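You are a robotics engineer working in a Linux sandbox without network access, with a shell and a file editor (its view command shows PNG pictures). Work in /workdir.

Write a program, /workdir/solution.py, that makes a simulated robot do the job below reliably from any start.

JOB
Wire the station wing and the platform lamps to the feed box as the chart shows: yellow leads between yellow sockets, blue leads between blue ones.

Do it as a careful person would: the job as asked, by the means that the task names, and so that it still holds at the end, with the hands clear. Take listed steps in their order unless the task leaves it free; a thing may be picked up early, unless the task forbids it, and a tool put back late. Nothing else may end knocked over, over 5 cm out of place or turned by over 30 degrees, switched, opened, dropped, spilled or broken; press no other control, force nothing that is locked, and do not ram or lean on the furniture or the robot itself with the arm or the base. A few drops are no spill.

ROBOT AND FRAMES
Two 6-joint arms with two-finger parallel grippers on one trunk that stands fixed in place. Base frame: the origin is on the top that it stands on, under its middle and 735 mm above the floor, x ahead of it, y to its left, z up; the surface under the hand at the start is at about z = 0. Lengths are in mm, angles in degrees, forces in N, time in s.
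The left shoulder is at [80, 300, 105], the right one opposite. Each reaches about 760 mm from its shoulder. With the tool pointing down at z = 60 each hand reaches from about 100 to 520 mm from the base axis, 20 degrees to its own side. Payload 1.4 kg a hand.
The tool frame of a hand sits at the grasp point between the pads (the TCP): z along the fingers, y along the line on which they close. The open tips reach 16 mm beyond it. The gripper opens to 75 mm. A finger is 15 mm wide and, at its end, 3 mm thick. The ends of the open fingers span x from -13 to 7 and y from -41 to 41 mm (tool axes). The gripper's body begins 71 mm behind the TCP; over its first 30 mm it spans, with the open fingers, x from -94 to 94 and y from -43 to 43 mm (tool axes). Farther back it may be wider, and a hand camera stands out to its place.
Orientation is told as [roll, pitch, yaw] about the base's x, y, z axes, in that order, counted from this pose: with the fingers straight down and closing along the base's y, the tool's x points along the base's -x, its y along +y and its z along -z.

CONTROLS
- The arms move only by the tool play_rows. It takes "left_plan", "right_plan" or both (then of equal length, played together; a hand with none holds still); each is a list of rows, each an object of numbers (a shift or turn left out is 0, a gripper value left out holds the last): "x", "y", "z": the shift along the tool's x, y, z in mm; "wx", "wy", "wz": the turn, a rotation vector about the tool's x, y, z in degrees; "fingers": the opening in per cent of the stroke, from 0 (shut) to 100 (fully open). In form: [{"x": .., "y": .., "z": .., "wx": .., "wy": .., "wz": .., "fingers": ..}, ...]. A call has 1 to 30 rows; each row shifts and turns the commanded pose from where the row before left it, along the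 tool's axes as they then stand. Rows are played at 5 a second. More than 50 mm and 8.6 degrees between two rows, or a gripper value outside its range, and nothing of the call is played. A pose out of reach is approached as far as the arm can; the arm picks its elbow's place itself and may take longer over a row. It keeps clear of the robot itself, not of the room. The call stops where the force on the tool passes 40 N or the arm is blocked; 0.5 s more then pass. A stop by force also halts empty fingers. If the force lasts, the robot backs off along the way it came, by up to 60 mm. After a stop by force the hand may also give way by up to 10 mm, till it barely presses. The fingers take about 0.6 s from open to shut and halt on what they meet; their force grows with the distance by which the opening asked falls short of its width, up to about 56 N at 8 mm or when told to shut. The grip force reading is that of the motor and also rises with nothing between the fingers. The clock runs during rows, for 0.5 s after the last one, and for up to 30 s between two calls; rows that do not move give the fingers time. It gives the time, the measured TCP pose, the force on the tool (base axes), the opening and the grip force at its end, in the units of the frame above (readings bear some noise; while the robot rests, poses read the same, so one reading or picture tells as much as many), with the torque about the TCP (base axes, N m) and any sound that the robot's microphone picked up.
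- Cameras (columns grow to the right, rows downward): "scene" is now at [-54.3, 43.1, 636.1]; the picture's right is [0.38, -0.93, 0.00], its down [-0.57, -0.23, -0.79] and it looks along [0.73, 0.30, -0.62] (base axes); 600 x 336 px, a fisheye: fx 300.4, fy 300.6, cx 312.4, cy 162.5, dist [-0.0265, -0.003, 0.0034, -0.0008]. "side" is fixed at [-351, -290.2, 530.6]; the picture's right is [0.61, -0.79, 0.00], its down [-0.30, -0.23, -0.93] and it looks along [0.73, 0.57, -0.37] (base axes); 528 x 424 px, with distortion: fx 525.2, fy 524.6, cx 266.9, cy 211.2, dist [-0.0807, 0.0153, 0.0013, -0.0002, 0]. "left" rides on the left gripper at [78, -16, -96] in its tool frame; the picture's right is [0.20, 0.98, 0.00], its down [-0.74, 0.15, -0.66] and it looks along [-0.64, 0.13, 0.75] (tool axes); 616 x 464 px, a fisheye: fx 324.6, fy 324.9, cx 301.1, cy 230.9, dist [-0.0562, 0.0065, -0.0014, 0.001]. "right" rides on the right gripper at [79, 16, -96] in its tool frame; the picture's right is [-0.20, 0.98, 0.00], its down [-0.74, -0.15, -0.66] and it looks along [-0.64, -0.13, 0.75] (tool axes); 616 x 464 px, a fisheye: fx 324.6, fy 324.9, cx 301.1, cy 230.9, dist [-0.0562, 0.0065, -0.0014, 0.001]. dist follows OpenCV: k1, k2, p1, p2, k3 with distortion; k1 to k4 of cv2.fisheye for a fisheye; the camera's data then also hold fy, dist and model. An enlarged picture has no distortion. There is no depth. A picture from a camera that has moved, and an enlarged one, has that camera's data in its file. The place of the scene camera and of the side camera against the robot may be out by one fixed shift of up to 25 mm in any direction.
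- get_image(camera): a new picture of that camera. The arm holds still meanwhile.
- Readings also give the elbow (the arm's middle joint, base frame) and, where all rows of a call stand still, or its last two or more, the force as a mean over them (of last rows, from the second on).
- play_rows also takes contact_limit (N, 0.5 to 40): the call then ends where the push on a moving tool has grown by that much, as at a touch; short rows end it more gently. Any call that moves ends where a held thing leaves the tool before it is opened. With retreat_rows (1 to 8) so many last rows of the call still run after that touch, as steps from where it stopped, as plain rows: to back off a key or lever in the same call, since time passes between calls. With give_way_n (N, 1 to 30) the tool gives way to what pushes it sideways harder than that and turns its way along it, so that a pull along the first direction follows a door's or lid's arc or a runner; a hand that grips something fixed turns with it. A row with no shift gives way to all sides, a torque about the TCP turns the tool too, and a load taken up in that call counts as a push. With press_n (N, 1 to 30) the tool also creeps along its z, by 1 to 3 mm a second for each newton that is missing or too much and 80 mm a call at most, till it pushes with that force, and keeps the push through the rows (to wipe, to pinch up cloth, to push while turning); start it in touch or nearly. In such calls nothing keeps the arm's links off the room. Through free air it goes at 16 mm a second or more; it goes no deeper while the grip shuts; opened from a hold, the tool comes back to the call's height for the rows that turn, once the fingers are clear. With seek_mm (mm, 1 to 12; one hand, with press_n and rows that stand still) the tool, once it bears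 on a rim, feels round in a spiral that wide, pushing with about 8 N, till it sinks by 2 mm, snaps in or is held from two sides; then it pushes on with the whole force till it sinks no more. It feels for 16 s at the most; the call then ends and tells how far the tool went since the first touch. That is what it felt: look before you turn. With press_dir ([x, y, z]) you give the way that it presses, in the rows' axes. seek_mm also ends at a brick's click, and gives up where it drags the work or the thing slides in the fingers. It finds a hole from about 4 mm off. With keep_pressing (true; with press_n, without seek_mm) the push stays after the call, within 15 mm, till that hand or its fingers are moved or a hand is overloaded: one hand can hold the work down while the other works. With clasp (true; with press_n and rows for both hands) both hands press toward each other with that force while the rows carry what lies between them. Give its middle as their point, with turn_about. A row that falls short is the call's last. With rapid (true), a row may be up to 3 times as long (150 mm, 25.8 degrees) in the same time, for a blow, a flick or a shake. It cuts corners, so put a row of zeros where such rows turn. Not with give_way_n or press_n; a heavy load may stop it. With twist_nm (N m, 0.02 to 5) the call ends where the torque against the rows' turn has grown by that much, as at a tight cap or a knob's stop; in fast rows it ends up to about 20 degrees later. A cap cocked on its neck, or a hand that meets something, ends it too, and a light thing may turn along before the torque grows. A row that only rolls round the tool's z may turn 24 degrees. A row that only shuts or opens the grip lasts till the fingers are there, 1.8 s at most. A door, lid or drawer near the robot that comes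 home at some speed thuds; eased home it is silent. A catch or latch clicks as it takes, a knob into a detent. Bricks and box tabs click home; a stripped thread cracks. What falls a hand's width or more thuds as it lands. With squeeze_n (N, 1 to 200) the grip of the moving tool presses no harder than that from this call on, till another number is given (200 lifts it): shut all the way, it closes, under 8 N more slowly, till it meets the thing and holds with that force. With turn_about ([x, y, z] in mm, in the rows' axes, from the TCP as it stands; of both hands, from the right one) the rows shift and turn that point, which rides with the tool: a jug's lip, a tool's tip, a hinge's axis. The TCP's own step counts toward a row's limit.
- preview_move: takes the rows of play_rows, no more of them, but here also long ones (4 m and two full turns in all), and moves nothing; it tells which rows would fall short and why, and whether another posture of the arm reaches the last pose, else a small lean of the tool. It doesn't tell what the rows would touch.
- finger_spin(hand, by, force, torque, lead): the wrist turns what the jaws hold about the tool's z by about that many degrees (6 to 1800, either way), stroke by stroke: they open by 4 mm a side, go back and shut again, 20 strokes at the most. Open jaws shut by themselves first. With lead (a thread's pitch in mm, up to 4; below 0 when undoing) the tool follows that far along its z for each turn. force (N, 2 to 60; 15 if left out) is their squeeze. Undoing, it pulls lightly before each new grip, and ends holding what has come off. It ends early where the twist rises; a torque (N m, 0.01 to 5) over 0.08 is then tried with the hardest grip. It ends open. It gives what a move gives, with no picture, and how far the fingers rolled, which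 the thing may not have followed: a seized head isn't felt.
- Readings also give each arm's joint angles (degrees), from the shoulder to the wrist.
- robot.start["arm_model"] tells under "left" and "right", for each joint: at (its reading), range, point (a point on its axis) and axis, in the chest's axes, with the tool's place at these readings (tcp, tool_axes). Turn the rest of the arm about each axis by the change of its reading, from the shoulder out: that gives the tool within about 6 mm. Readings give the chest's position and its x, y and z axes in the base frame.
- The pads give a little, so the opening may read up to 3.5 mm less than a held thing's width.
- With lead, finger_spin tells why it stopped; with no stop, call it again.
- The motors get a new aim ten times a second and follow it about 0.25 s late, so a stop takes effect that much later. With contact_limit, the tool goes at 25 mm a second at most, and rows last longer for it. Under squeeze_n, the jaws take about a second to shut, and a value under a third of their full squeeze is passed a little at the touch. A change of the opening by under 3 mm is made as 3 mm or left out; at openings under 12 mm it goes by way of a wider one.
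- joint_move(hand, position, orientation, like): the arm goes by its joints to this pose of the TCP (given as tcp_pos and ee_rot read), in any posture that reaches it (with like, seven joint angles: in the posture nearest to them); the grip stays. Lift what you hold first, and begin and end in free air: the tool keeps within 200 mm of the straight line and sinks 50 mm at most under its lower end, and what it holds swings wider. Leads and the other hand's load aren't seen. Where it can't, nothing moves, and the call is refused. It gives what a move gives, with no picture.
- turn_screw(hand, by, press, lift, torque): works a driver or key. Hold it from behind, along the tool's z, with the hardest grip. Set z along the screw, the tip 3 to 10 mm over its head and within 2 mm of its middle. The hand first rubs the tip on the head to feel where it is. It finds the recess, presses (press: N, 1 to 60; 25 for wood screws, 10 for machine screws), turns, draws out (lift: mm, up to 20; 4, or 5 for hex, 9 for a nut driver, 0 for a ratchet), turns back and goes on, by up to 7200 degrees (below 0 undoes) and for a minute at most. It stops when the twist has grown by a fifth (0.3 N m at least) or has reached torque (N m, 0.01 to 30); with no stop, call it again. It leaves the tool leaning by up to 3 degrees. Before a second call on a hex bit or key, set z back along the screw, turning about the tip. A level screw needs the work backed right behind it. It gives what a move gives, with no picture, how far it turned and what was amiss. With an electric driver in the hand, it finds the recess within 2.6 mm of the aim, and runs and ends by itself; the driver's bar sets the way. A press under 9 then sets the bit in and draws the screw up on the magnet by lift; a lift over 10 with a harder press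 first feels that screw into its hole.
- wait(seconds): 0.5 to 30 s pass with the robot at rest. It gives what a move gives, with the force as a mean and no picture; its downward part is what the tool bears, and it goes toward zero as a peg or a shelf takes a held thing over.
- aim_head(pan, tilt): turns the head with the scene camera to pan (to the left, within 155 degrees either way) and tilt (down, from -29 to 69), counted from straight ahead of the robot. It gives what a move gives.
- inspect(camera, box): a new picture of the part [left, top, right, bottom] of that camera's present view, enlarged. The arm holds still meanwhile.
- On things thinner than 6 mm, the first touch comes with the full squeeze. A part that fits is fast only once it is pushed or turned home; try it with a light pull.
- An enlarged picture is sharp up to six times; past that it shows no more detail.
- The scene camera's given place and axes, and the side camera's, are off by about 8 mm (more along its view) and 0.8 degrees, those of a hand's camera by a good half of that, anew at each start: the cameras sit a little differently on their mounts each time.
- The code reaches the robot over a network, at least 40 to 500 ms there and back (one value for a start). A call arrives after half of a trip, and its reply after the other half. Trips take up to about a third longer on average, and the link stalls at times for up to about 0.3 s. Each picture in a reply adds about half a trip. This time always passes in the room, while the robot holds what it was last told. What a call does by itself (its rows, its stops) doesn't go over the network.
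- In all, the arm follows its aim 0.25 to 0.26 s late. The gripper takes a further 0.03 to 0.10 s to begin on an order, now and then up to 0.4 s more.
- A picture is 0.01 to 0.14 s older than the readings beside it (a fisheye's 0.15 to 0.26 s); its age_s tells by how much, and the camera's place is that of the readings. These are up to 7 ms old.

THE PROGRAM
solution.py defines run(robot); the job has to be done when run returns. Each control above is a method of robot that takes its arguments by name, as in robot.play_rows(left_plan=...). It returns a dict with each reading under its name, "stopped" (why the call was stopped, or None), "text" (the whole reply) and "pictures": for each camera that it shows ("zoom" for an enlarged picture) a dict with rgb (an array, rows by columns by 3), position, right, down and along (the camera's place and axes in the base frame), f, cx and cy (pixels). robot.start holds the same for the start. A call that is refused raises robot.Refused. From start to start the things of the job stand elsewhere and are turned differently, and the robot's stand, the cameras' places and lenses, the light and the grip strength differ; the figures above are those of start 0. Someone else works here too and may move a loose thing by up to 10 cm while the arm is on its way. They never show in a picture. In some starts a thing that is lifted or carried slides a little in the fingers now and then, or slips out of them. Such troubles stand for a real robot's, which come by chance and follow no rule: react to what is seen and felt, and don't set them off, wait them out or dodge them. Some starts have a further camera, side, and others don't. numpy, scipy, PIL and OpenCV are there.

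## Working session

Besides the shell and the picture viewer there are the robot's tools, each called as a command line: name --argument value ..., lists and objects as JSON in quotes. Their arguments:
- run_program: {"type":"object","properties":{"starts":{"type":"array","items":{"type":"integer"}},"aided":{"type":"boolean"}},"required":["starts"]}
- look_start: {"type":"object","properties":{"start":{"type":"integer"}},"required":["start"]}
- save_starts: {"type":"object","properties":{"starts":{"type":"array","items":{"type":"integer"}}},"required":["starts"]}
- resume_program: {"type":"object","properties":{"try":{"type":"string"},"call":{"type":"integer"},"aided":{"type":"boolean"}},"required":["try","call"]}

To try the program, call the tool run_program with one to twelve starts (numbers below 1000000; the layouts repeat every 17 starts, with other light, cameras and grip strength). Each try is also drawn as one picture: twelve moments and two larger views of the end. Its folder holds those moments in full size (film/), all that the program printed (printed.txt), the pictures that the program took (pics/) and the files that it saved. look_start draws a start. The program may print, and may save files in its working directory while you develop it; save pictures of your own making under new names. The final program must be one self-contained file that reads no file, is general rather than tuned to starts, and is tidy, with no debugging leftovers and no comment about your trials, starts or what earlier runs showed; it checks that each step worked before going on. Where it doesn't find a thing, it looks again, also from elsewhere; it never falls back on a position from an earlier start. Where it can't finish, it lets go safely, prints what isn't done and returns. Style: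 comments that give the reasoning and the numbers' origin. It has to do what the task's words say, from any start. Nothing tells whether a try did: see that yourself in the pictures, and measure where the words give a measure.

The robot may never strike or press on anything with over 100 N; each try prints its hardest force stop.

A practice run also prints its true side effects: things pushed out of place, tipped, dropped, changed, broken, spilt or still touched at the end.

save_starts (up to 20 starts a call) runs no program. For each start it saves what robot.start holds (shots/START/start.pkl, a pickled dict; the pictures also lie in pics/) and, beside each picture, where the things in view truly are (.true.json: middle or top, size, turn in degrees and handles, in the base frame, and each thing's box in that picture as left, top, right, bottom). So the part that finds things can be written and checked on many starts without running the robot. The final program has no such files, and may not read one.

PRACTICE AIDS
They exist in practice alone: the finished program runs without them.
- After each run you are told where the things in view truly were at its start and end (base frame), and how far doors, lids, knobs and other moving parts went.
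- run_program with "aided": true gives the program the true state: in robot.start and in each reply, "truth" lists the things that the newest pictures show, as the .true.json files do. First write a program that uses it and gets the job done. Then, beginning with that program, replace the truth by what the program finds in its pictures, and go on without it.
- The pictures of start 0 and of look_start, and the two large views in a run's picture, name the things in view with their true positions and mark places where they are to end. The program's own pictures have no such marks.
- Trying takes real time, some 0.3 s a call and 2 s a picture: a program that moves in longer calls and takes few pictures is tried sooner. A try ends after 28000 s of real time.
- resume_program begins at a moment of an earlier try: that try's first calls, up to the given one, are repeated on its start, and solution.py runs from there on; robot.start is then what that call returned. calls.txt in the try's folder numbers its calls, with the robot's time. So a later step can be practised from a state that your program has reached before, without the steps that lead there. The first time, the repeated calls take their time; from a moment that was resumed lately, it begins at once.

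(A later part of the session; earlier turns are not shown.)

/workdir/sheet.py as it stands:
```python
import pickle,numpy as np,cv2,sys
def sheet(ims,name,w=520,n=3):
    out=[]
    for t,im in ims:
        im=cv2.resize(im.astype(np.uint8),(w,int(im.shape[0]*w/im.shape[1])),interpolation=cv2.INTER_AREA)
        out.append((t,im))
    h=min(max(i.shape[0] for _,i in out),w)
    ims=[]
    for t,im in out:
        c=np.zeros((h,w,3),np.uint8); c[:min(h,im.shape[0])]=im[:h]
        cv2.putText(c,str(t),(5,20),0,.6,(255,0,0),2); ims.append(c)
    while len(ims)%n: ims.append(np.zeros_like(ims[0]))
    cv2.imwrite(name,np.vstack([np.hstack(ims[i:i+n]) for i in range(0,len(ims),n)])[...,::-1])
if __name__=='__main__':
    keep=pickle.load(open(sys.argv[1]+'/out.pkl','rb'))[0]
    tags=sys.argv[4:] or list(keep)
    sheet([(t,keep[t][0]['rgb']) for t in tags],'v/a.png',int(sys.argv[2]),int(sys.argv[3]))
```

View /workdir/v/a.png

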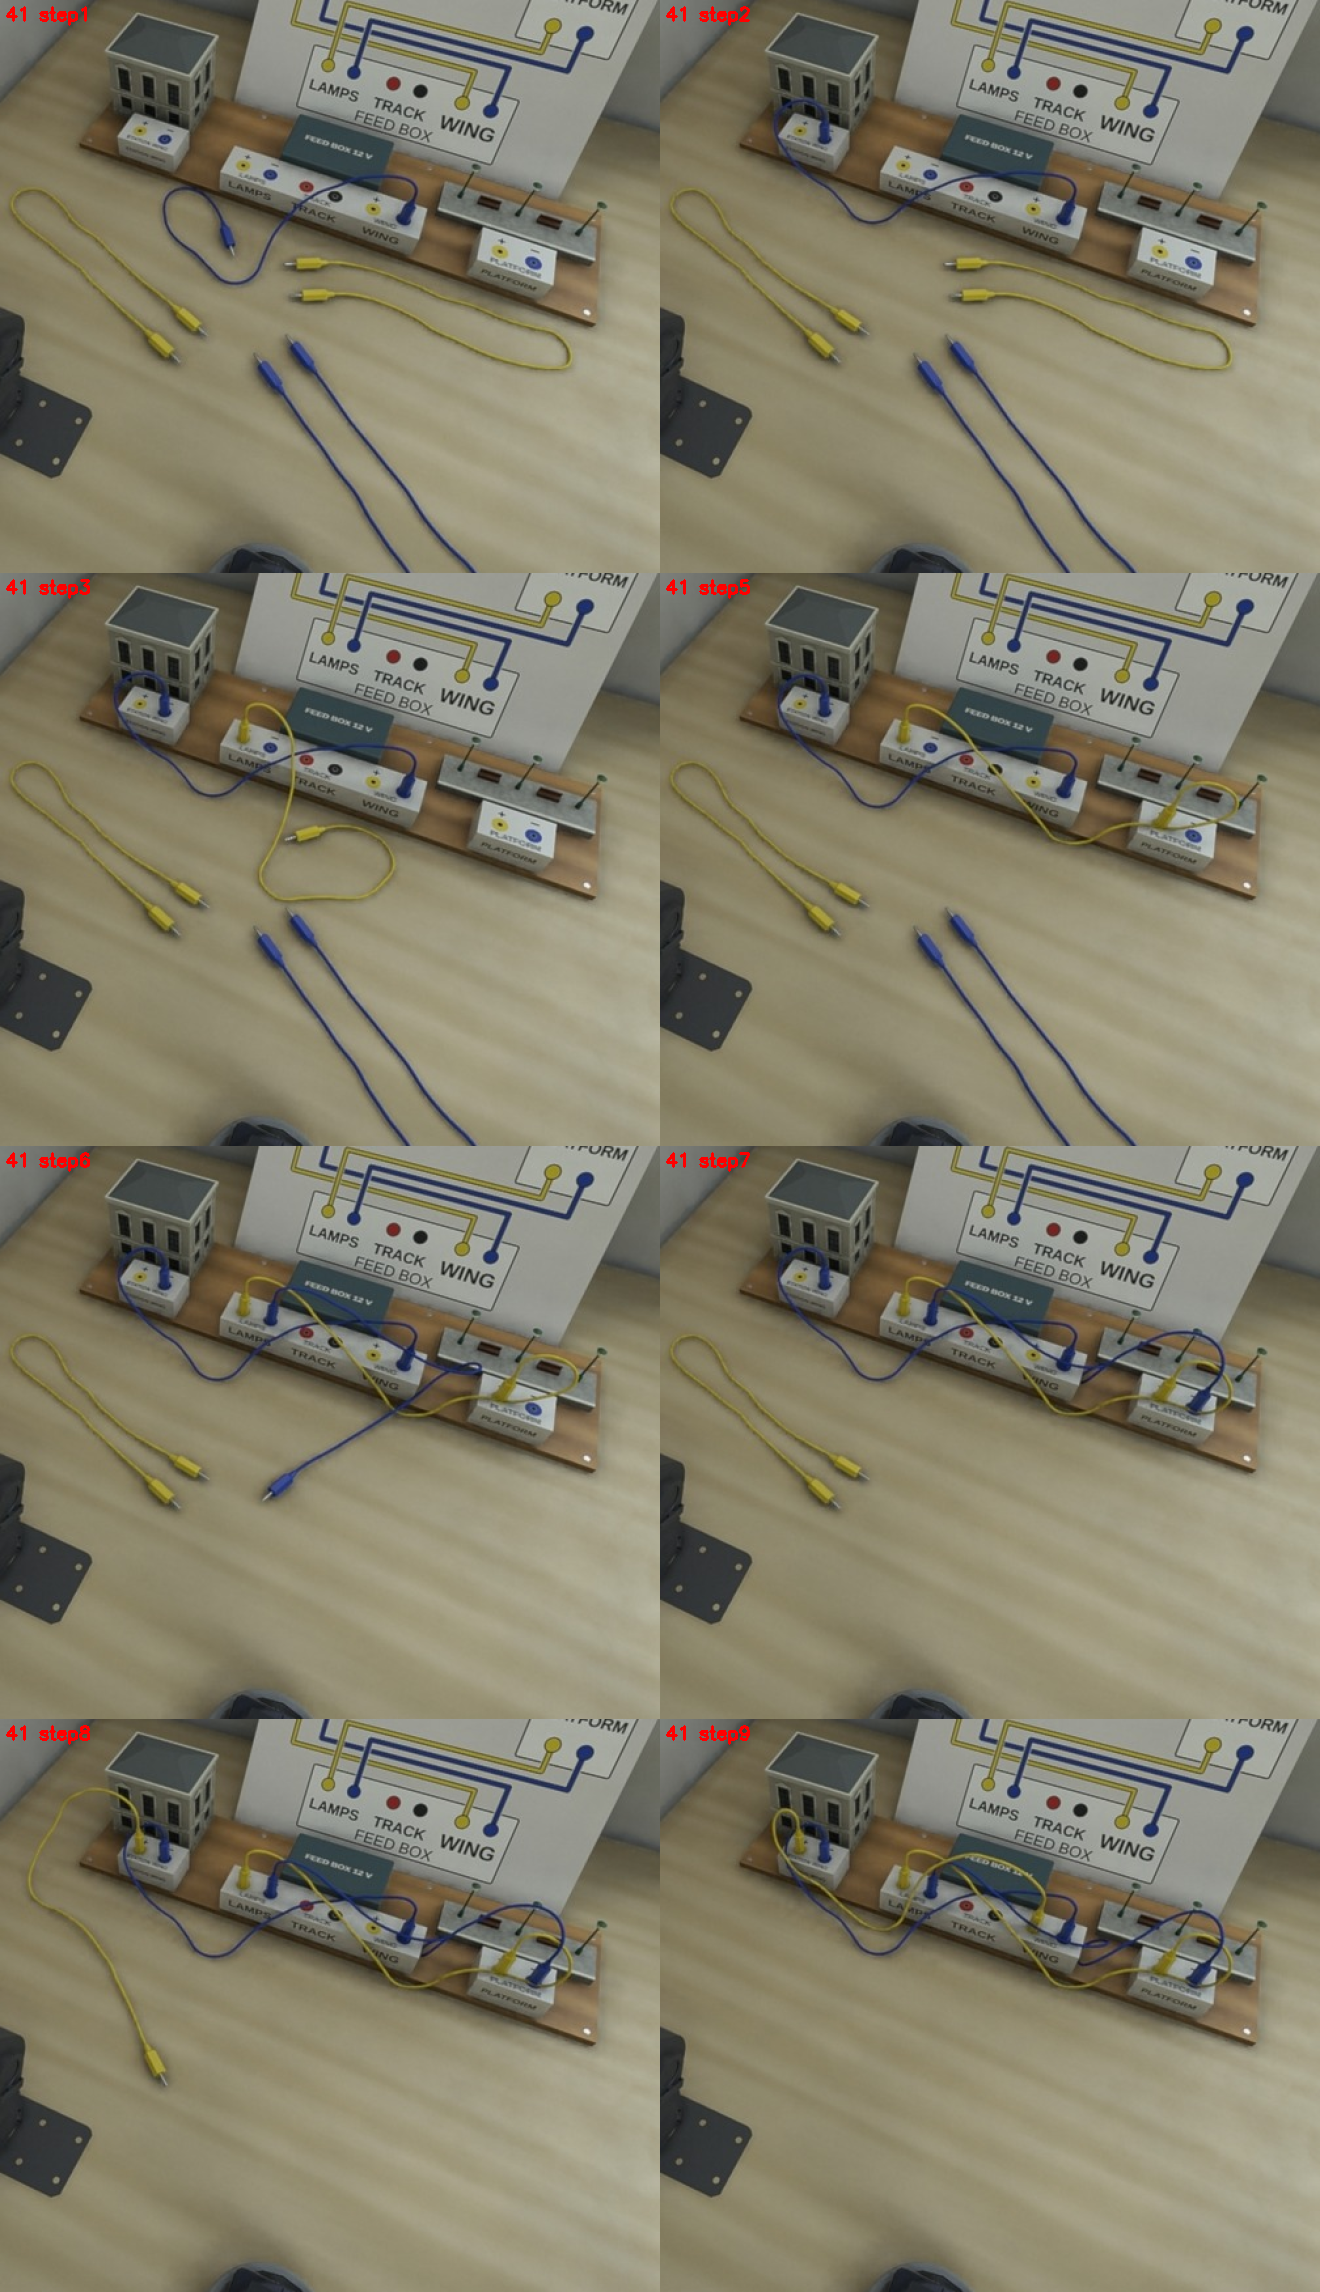

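```bash
cd /workdir && python3 - <<'EOF'
import glob,cv2
from sheet import sheet
ims=[]
fs=sorted(glob.glob('runs/015_start24/d*_survey.jpg')); print(len(fs))
for k in (1,2,6,7,9,11):
    im=cv2.imread(fs[k])[...,::-1]; h,w=im.shape[:2]; ims.append((f'24 step{k}',im[int(h*.12):int(h*.65),int(w*.08):int(w*.92)]))
sheet(ims,'v/a.png',620,2)
EOF
```

```text
12
```

View /workdir/v/a.png

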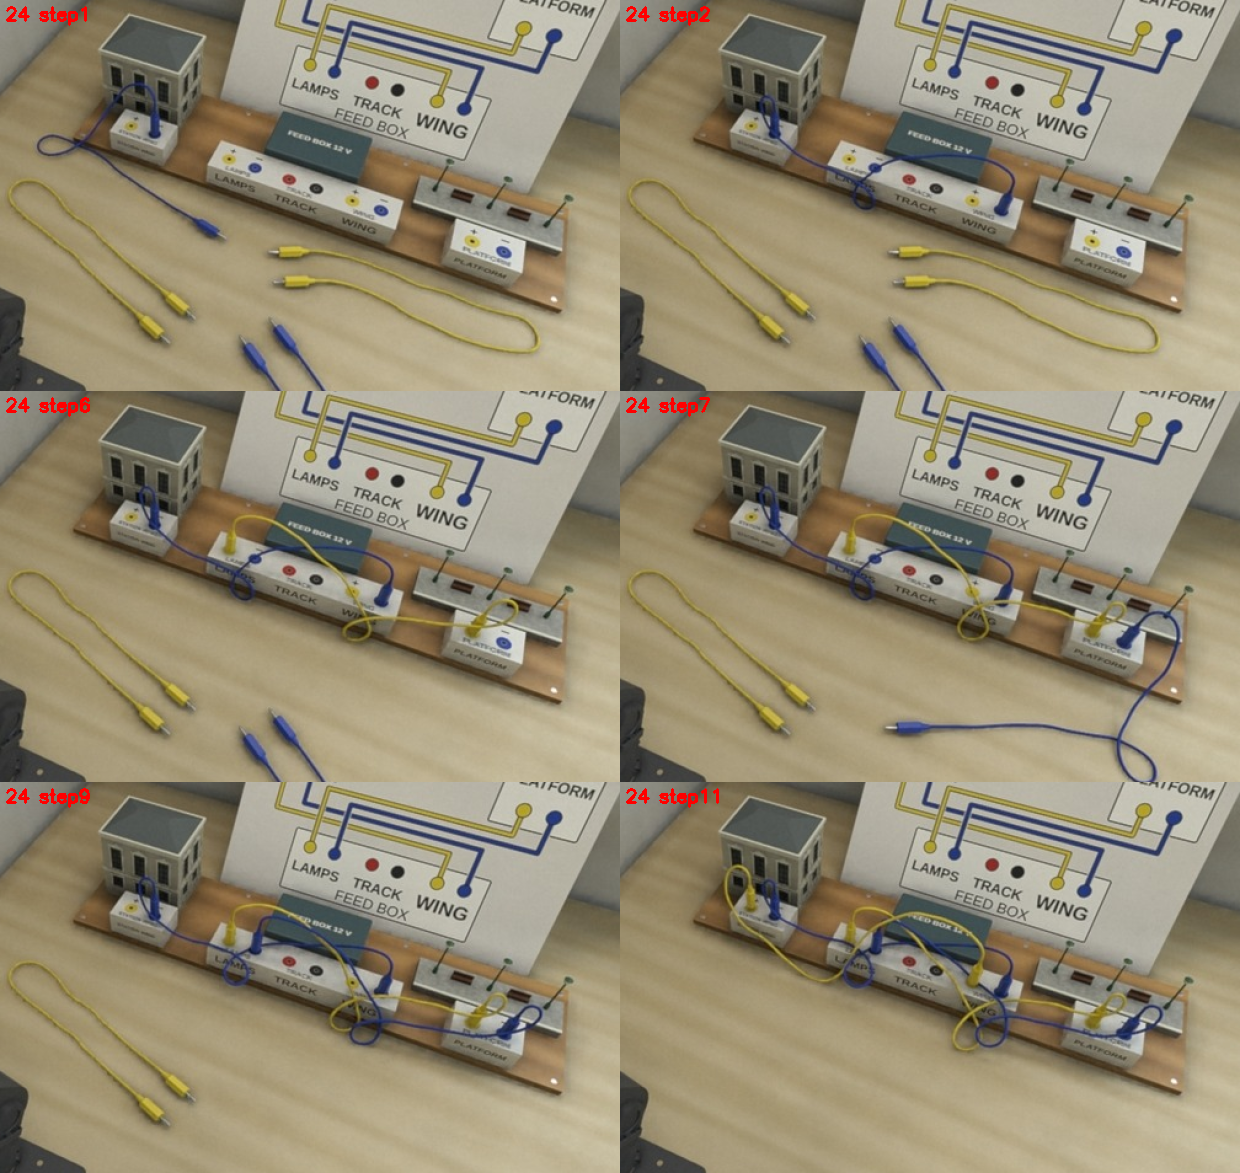

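```bash
cd /workdir && grep -n -B14 "not in the fingers" runs/017_start17/log.txt | cut -c1-150 | grep -v look; grep -n -B14 "not in the fingers" runs/017_start26/log.txt | cut -c1-150| grep -v look; grep -B14 "not in the fingers" runs/017_start18/log.txt | cut -c1-150 | grep -v look| head -32;  grep -B14 "not in the fingers" runs/017_start28/log.txt | cut -c1-150 | grep -v look
```

```text
97-  lying [-61.9 136.    4.7] -66 [-1. -1.] 0.89 (0, 0, 0, 0)
98-   # 19 lying
99-  settle 4 [ 0.9 -1.7  0.3]
100-  grip 11.8 90.3
101-  held [ -1. -39.   0.] [ 2.7 -1.4  1.6] 0.82 11.8
102-   # 20 held
103-  REGRIP at [-70.   0.   6.] -56
104-  lying [-71.2   2.2   6.4] -65 [-3. -1.] 0.84 (0, 0, 0, 0)
105-   # 21 lying
106-  cage -2.2 [-1.2  1.9 -3.5]
107-  lying [-71.2   2.6   6.1] -65 [-3. -1.] 0.83 (0, 0, 0, 0)
108-   # 22 lying
109-  cage -2.2 [-0.7  2.2 -4.8]
110-  grip 0.0 106.1
111:TROUBLE the plug is not in the fingers
413-  lying [-87.3  33.7   5.4] -82 [ 1. -0.] 0.8 (0, 0, 0, 0)
414-   # 82 lying
415-  settle 15 [-2.  -1.9  0.5]
416-  lying [-87.1  33.9   5.1] -82 [ 1. -0.] 0.78 (0, 0, 0, 0)
417-   # 83 lying
418-  settle 4 [-0.3  0.2  0.5]
419-  grip 11.9 384.3
420-  held [  0. -20.   0.] [-0.7 -0.3  3.8] 0.89 11.9
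421-   # 84 held
422-  REGRIP at [-90.  40.   6.] -53
423-  lying [-90.5  40.9   5.2] -82 [ 1. -0.] 0.88 (0, 0, 0, -14)
424-   # 85 lying
425-  cage 0.1 [-1.9 -1.6 -3.7]
426-  grip 0.0 398.0
427:TROUBLE the plug is not in the fingers
  lying [-72.5  52.8   5.7] -111 [ 0. -0.] 0.76 (0, 0, 0, 0)
   # 5 lying
  settle 4 [-0.6  1.1 -1.2]
  grip 11.5 63.3
  held [ -1. -30.   1.] [ 3.  -0.1  4. ] 0.84 11.5
   # 6 held
  REGRIP at [-70. -20.   6.] -71
  lying [-69.1 -17.3   5.3] -90 [ 1. 43.] 0.59 (30, -12, 0, 0)
   # 7 lying
  cage -6.4 [-1.9  6.1 -7.1]
  lying [-69.1 -17.4   5.9] -90 [ 1. -0.] 0.93 (0, 0, 0, 0)
   # 8 lying
  cage 0.8 [ 0.5 -0.7 -6.5]
  grip 0.0 84.2
TROUBLE the plug is not in the fingers
--
  lying [-69.2 -15.8   5.2] -91 [ 0. -0.] 0.74 (0, 0, 0, 0)
   # 79 lying
  settle 4 [ 0.7 -1.   0.1]
  grip 11.5 506.9
  held [  2. -29.   1.] [-0.1 -0.   2.4] 0.79 11.5
   # 80 held
  REGRIP at [-110.  -80.    6.] -92
  lying [-107.5  -65.     8.3] -108 [-7. 28.] 0.42 (30, -12, 0, 0)
   # 81 lying
  cage -14.6 [ 0.3 14.6 -2.5]
  lying [-105.2  -65.4    5.1] -108 [0. 0.] 0.83 (0, 0, 0, 0)
   # 82 lying
  cage 1.5 [ 2.  -1.5 -8.7]
  grip 0.0 527.5
TROUBLE the plug is not in the fingers
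--
  lying [-145.9   25.3    4.9] -94 [ 0. -0.] 0.83 (0, 0, 0, 0)
   # 14 lying
  settle 15 [-0.9 -1.8  0.7]
  lying [-145.8   25.3    5.1] -94 [ 0. -0.] 0.78 (0, 0, 0, 0)
   # 15 lying
  settle 4 [ 0.2  0.  -0.2]
  grip 11.5 106.8
  held [ -0. -20.  -0.] [ 1.  -1.6  0.5] 0.63 11.5
   # 16 held
  REGRIP at [-150.    0.    6.] -75
  lying [-150.4   -0.1    5.1] -88 [ 0. -0.] 0.89 (0, 0, 0, 0)
   # 17 lying
  cage -0.3 [-2.1 -0.2 -5.2]
  grip 0.0 119.0
TROUBLE the plug is not in the fingers
--
  lying [-110.6  144.8    5.2] -51 [-0. -0.] 0.8 (0, 0, 0, 0)
   # 105 lying
  settle 15 [-0.1  1.5  0. ]
  lying [-111.2  144.9    5.6] -51 [-0. -0.] 0.85 (0, 0, 0, 0)
   # 106 lying
  settle 4 [ 0.1 -2.4 -2.9]
  grip 11.4 581.4
  held [ -2. -18.  -1.] [ 3.4 -1.   3.3] 0.77 11.4
   # 107 held
  REGRIP at [-70. 160.   6.] -22
  lying [-71.1 151.5   4.5] -31 [-0. -0.] 0.9 (0, 0, -4, 0)
   # 108 lying
  cage -1.8 [ -5.3  -8.1 -16. ]
  grip 0.0 595.6
TROUBLE the plug is not in the fingers
```

```bash
cd /workdir && cat > ds.py <<'EOF'
import sys,glob,cv2
from sheet import sheet
# ds.py RUNNO W N start:id ...
run,w,n=sys.argv[1],int(sys.argv[2]),int(sys.argv[3]); ims=[]
for a in sys.argv[4:]:
    s,ids=a.split(':')
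    for i in ids.split(','):
        for f in sorted(glob.glob(f'runs/{run}_start{s}/d{int(i):03d}_*.jpg')): ims.append((s+' '+f.split('/')[-1][1:-4],cv2.imread(f)[...,::-1]))
sheet(ims,'v/a.png',w,n)
EOF
python3 ds.py 017 320 4 17:21,22 26:85 18:7,8,82 28:17,108; grep -B12 "plug is not clearly seen" runs/017_start26/log.txt | grep -v "look\|survey\|option" | cut -c1-120 | head -40
```

```text
  lying [-37.1 107.6   4.5] -94 [ 0. -0.] 0.83 (0, 0, 0, 0)
   # 75 lying
  settle 15 [ 1.1  0.3 -1.3]
  lying [-37.2 108.    4.3] -94 [ 0. -0.] 0.82 (0, 0, 0, 0)
   # 76 lying
  settle 4 [-0.3 -0.1  0.4]
  grip 11.6 340.9
  held [ -7. -39.  -2.] [ 1.1 -0.2  4.4] 0.84 11.6
   # 77 held
  REGRIP at [-90.  40.   6.] -44
  lying [-95.   49.2   7.9] -44 [-1. 27.] 0.16 (30, -12, 0, 0)
   # 78 lying
TROUBLE the plug is not clearly seen
--
PLUG blue STATION WING [-75. -94.   6.] -159 (-15, False, 0) 505.2
   # 106 find
  lying [-74.6 -95.4   9. ] -163 [ -2. -11.] 0.46 (30, -12, 0, 0)
   # 107 lying
  lying [-72.5 -94.6   8.8] -165 [-4. -5.] 0.31 (30, -12, 0, 0)
   # 108 lying
TROUBLE the plug is not clearly seen
--
PLUG blue STATION WING [-75. -94.   6.] -158 (-15, False, 0) 527.6
   # 110 find
  lying [-74.4 -94.9   8. ] -164 [ -2. -10.] 0.51 (30, -12, 0, 0)
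   # 111 lying
  lying [-75.1 -95.3   8.6] -166 [-3. -3.] 0.31 (30, -12, 0, 0)
   # 112 lying
TROUBLE the plug is not clearly seen
--
PLUG blue STATION WING [-75. -94.   6.] -159 (-15, False, 0) 550.2
   # 114 find
  lying [-74.1 -94.7   8.4] -164 [ -2. -11.] 0.49 (30, -12, 0, 0)
   # 115 lying
  lying [-78.1 -96.1  11.1] -166 [-11.   5.] 0.34 (30, -12, 0, 0)
   # 116 lying
TROUBLE the plug is not clearly seen
--
PLUG blue STATION WING [-75. -94.   6.] -159 (-15, False, 0) 572.5
   # 118 find
```

View /workdir/v/a.png

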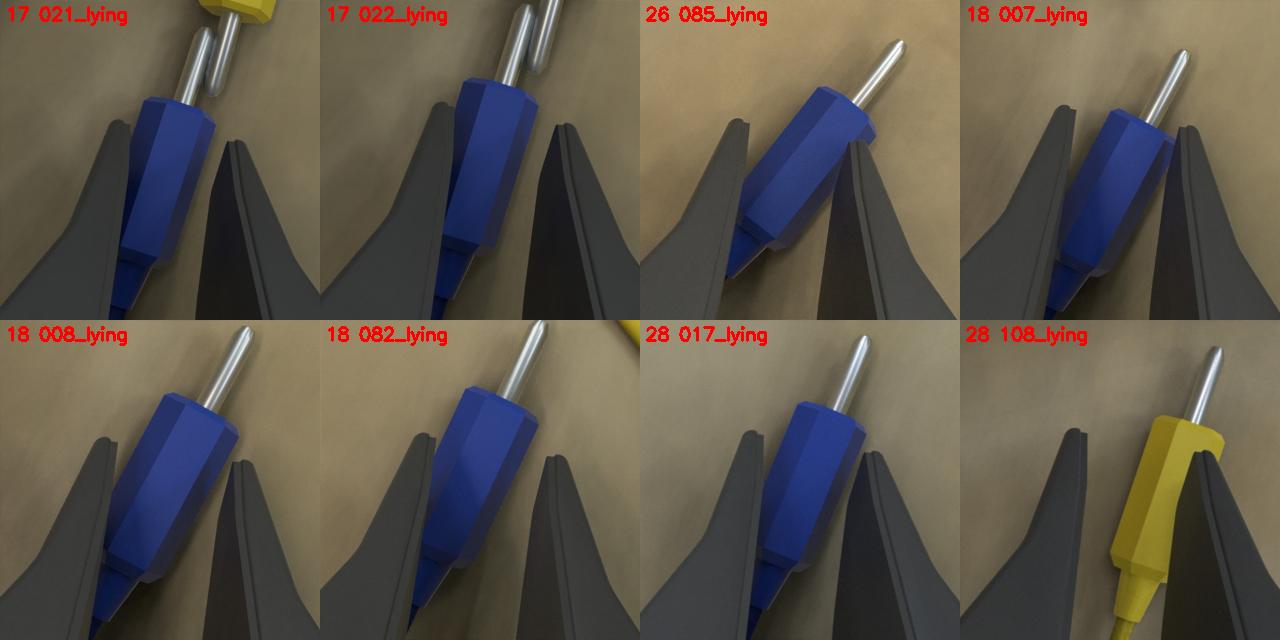

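```bash
cd /workdir && f(){ grep -B$3 "$2" runs/017_start$1/log.txt | grep -v "look\|survey\|option\|   # \|preview" | cut -c1-135 | sed 's/  */ /g' | head -$4; echo; }; f 18 "does not find the hole" 26 18; f 28 "does not find the hole" 16 12; f 17 "come to rest over" 24 18; f 28 "has slid" 8 14; grep -B8 "fingers is not clearly" runs/017_start{17,28,30}/log.txt | grep -v "look" | cut -c14-120 | sed 's/  */ /g'
```

```text
 socket tip [-1.5 1.6 26. ] lean [-2.6 -0.3] 0.91 379 [-0.2, 1.2, 0.8]
 held [1. 0. 1.] [0.9 0.1 0.2] 0.85 11.9
 socket tip [-0.1 0.3 0.6] lean [-2.2 0.2] 0.82 362 [-0.4, 0.9, 1.1]
 press 8 [ 0. 3.6 2.6 5.1 2.2 -0.8] [2.8 2.4 6.2] [-0.06, -0.04, -0.01] [-0.2 0.3 0.6 -0.2 -0.1 -1.3]
 held [1. 0. 1.] [0.8 0.1 0.4] 0.81 11.9
 socket tip [-1.2 -0.3 -1.1] lean [-1.9 1. ] 0.78 347 [3.7, -0.2, 6.2]
 held [1. 0. 1.] [0.7 0.1 0.5] 0.84 11.9
 held [ 1. -0. 1.] [0.7 0.1 0.6] 0.81 11.9
 socket tip [-0.3 2.9 25.1] lean [-2.3 -0.3] 0.86 368 [-1.0, 1.3, 1.7]
 held [ 1. -0. 1.] [0.8 0.1 0.5] 0.86 11.9
 socket tip [-1.7 -2.1 0.8] lean [-2. 0.4] 0.83 369 [-0.6, 0.8, 0.6]
 held [ 1. -0. 1.] [0.7 0.1 0.3] 0.85 11.9
 socket tip [-0.2 0. 3.1] lean [-2.4 0.2] 0.85 377 [0.0, 0.4, 1.6]
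 press 8 [ 0. 3.6 2.7 5.3 2.6 -0.6] [0.6 1.5 7.6] [-0.05, -0.05, -0.08] [-0.1 0.4 0.7 -0.2 1.1 -1.1]
 held [1. 0. 1.] [0.7 0.1 0.4] 0.78 11.9
 socket tip [-2.7 -2.8 0.2] lean [-1.8 1.4] 0.79 360 [1.5, 0.7, 7.6]
TROUBLE the pin does not find the hole
--

 socket tip [-1.6 -1.3 -0. ] lean [-1.2 0.5] 0.69 298 [2.1, 1.4, 10.1]
 held [ 1. -0. -0.] [ 1.2 -0.9 1.7] 0.7 11.5
 held [ 1. -0. -0.] [ 1.2 -0.9 1.6] 0.73 11.5
 socket tip [ 0.4 0.1 16.8] lean [-1.8 -1. ] 0.78 321 [-0.6, 0.9, 1.7]
 held [ 1. -0. -0.] [ 1.3 -0.9 1.2] 0.73 11.5
 socket tip [0.6 0.4 4.8] lean [-1.9 -0.1] 0.71 302 [0.6, 0.2, 2.4]
 press 8 [0. 3.7 2.9 5.2 2.8 0.1] [1.5 1. 8.6] [-0.1, 0.0, -0.01] [ 0.3 0.3 0.3 -0.4 1.1 -1.8]
 held [ 1. -0. -0.] [ 1.2 -0.9 1.5] 0.75 11.5
 socket tip [-2.2 -0.8 0. ] lean [-0.9 0.3] 0.69 301 [1.8, -0.3, 8.6]
TROUBLE the pin does not find the hole

 held [-2. -0. 0.] [-1.1 -0.9 1.7] 0.69 11.8
 socket tip [-1. 0.1 9.4] lean [0.1 0.4] 0.9 272 [-0.1, 1.6, 0.9]
 held [-2. 0. 0.] [-1.1 -0.9 1.7] 0.78 11.8
 socket tip [-1.6 -2.2 2.5] lean [-0.2 0.2] 0.89 280 [-1.6, -0.2, 0.5]
 held [-2. -0. 0.] [-1.1 -0.9 1.6] 0.69 11.8
 socket tip [ 0.1 1.3 10. ] lean [-0.1 -0.7] 0.89 264 [-0.2, -0.7, 0.8]
 held [-1. -2. 1.] [-0.7 -0.6 3.4] 0.66 11.8
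 socket tip [-2.4 -0.8 5. ] lean [1.9 0.3] 0.9 275 [-0.6, -0.2, 0.1]
 held [-2. 4. -0.] [-0.5 -0.8 2.2] 0.68 11.8
 socket tip [5. 0.9 4.1] lean [-5.3 -1.1] 0.9 265 [-0.3, 1.8, 2.2]
 held [-1. -2. 1.] [-0.7 -0.6 3.7] 0.68 11.8
 socket tip [-0.5 0.1 6.2] lean [4.1 0.5] 0.89 269 [-0.2, 0.3, 0.6]
 held [-2. 0. 0.] [-1.1 -0.9 1.7] 0.78 11.8
 socket tip [ 2.3 4.8 -0. ] lean [-1.5 -0.5] 0.85 255 [1.6, 2.4, 4.1]
 held [-2. 0. 0.] [-1.1 -0.9 1.7] 0.78 11.8
 socket tip [-0.8 -2.2 4.2] lean [0.2 0.2] 0.9 282 [0.0, 0.3, 2.0]
TROUBLE the pin does not come to rest over the socket

 SOCKET 197.8 0 C26
 held [26. -1. -2.] [-0.2 -1. -1.7] 0.48 9.8
 held [25. -4. -1.] [ 0.3 -1.6 -4.8] 0.57 9.8
 socket tip [-0.4 2.4 22.9] lean [-0.2 -1.3] 0.83 261 [0.7, 0.5, 1.1]
TROUBLE the plug has slid in the fingers
--
 held [29. -2. 0.] [ 2. -1.3 3.1] 0.61 10.2
 held [31. -3. 1.] [ 2.2 -1.1 3.3] 0.6 10.2
 socket tip [-3.8 0.9 21.5] lean [ 0.6 -1. ] 0.8 252 [0.0, 0.3, 0.9]
 held [30. -7. 2.] [ 9.4 -1.3 3.4] 0.52 10.2
 socket tip [-1. 0.9 -3.1] lean [4.8 0.6] 0.69 213 [-0.5, 1.1, 1.5]
TROUBLE the plug has slid in the fingers

t17/log.txt- # 94 held
t17/log.txt- REGRIP at [-150. -40. 6.] 118
t17/log.txt- lying [-149.1 -42.9 5.6] 136 [0. 0.] 0.82 (0, 0, 0, 0)
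t17/log.txt- # 95 lying
t17/log.txt- cage -0.3 [-0.1 -0.4 -4.2]
t17/log.txt- grip 10.8 433.7
t17/log.txt- held [36. 8. 4.] [ 0.6 -0. -1.9] 0.36 10.8
t17/log.txt- # 96 held
t17/log.txt:TROUBLE the plug in the fingers is not clearly seen

t28/log.txt- grip 11.4 61.3
t28/log.txt- held [-4. 2. 0.] [-1.5 -1.5 -3.3] 0.48 11.4
t28/log.txt- # 8 held
t28/log.txt- SOCKET 197.8 0 A26
t28/log.txt- # 9 aim
t28/log.txt- held [-8. 10. 1.] [-3. -2.3 -0.4] 0.35 11.2
t28/log.txt- # 10 held
t28/log.txt:TROUBLE the plug in the fingers is not clearly seen

t30/log.txt- grip 11.8 425.1
t30/log.txt- held [-0. 0. 0.] [ 0.3 -2.5 0.5] 0.75 11.8
t30/log.txt- # 92 held
t30/log.txt- SOCKET -94.95 0 A26
t30/log.txt- # 93 aim
t30/log.txt- held [-1. 16. -1.] [ 4.2 -2.1 2.3] 0.33 11.6
t30/log.txt- # 94 held
t30/log.txt:TROUBLE the plug in the fingers is not clearly seen

t30/log.txt- # 190 held
t30/log.txt- SOCKET -60.95 0 B26
t30/log.txt- # 191 aim
t30/log.txt- held [ 6. -0. 4.] [ 0.6 -1.1 -3.6] 0.78 10.4
t30/log.txt- # 192 held
t30/log.txt- held [5. 1. 4.] [-5.1 -1.4 -4.8] 0.39 9.2
t30/log.txt- # 193 held
t30/log.txt:TROUBLE the plug in the fingers is not clearly seen
```

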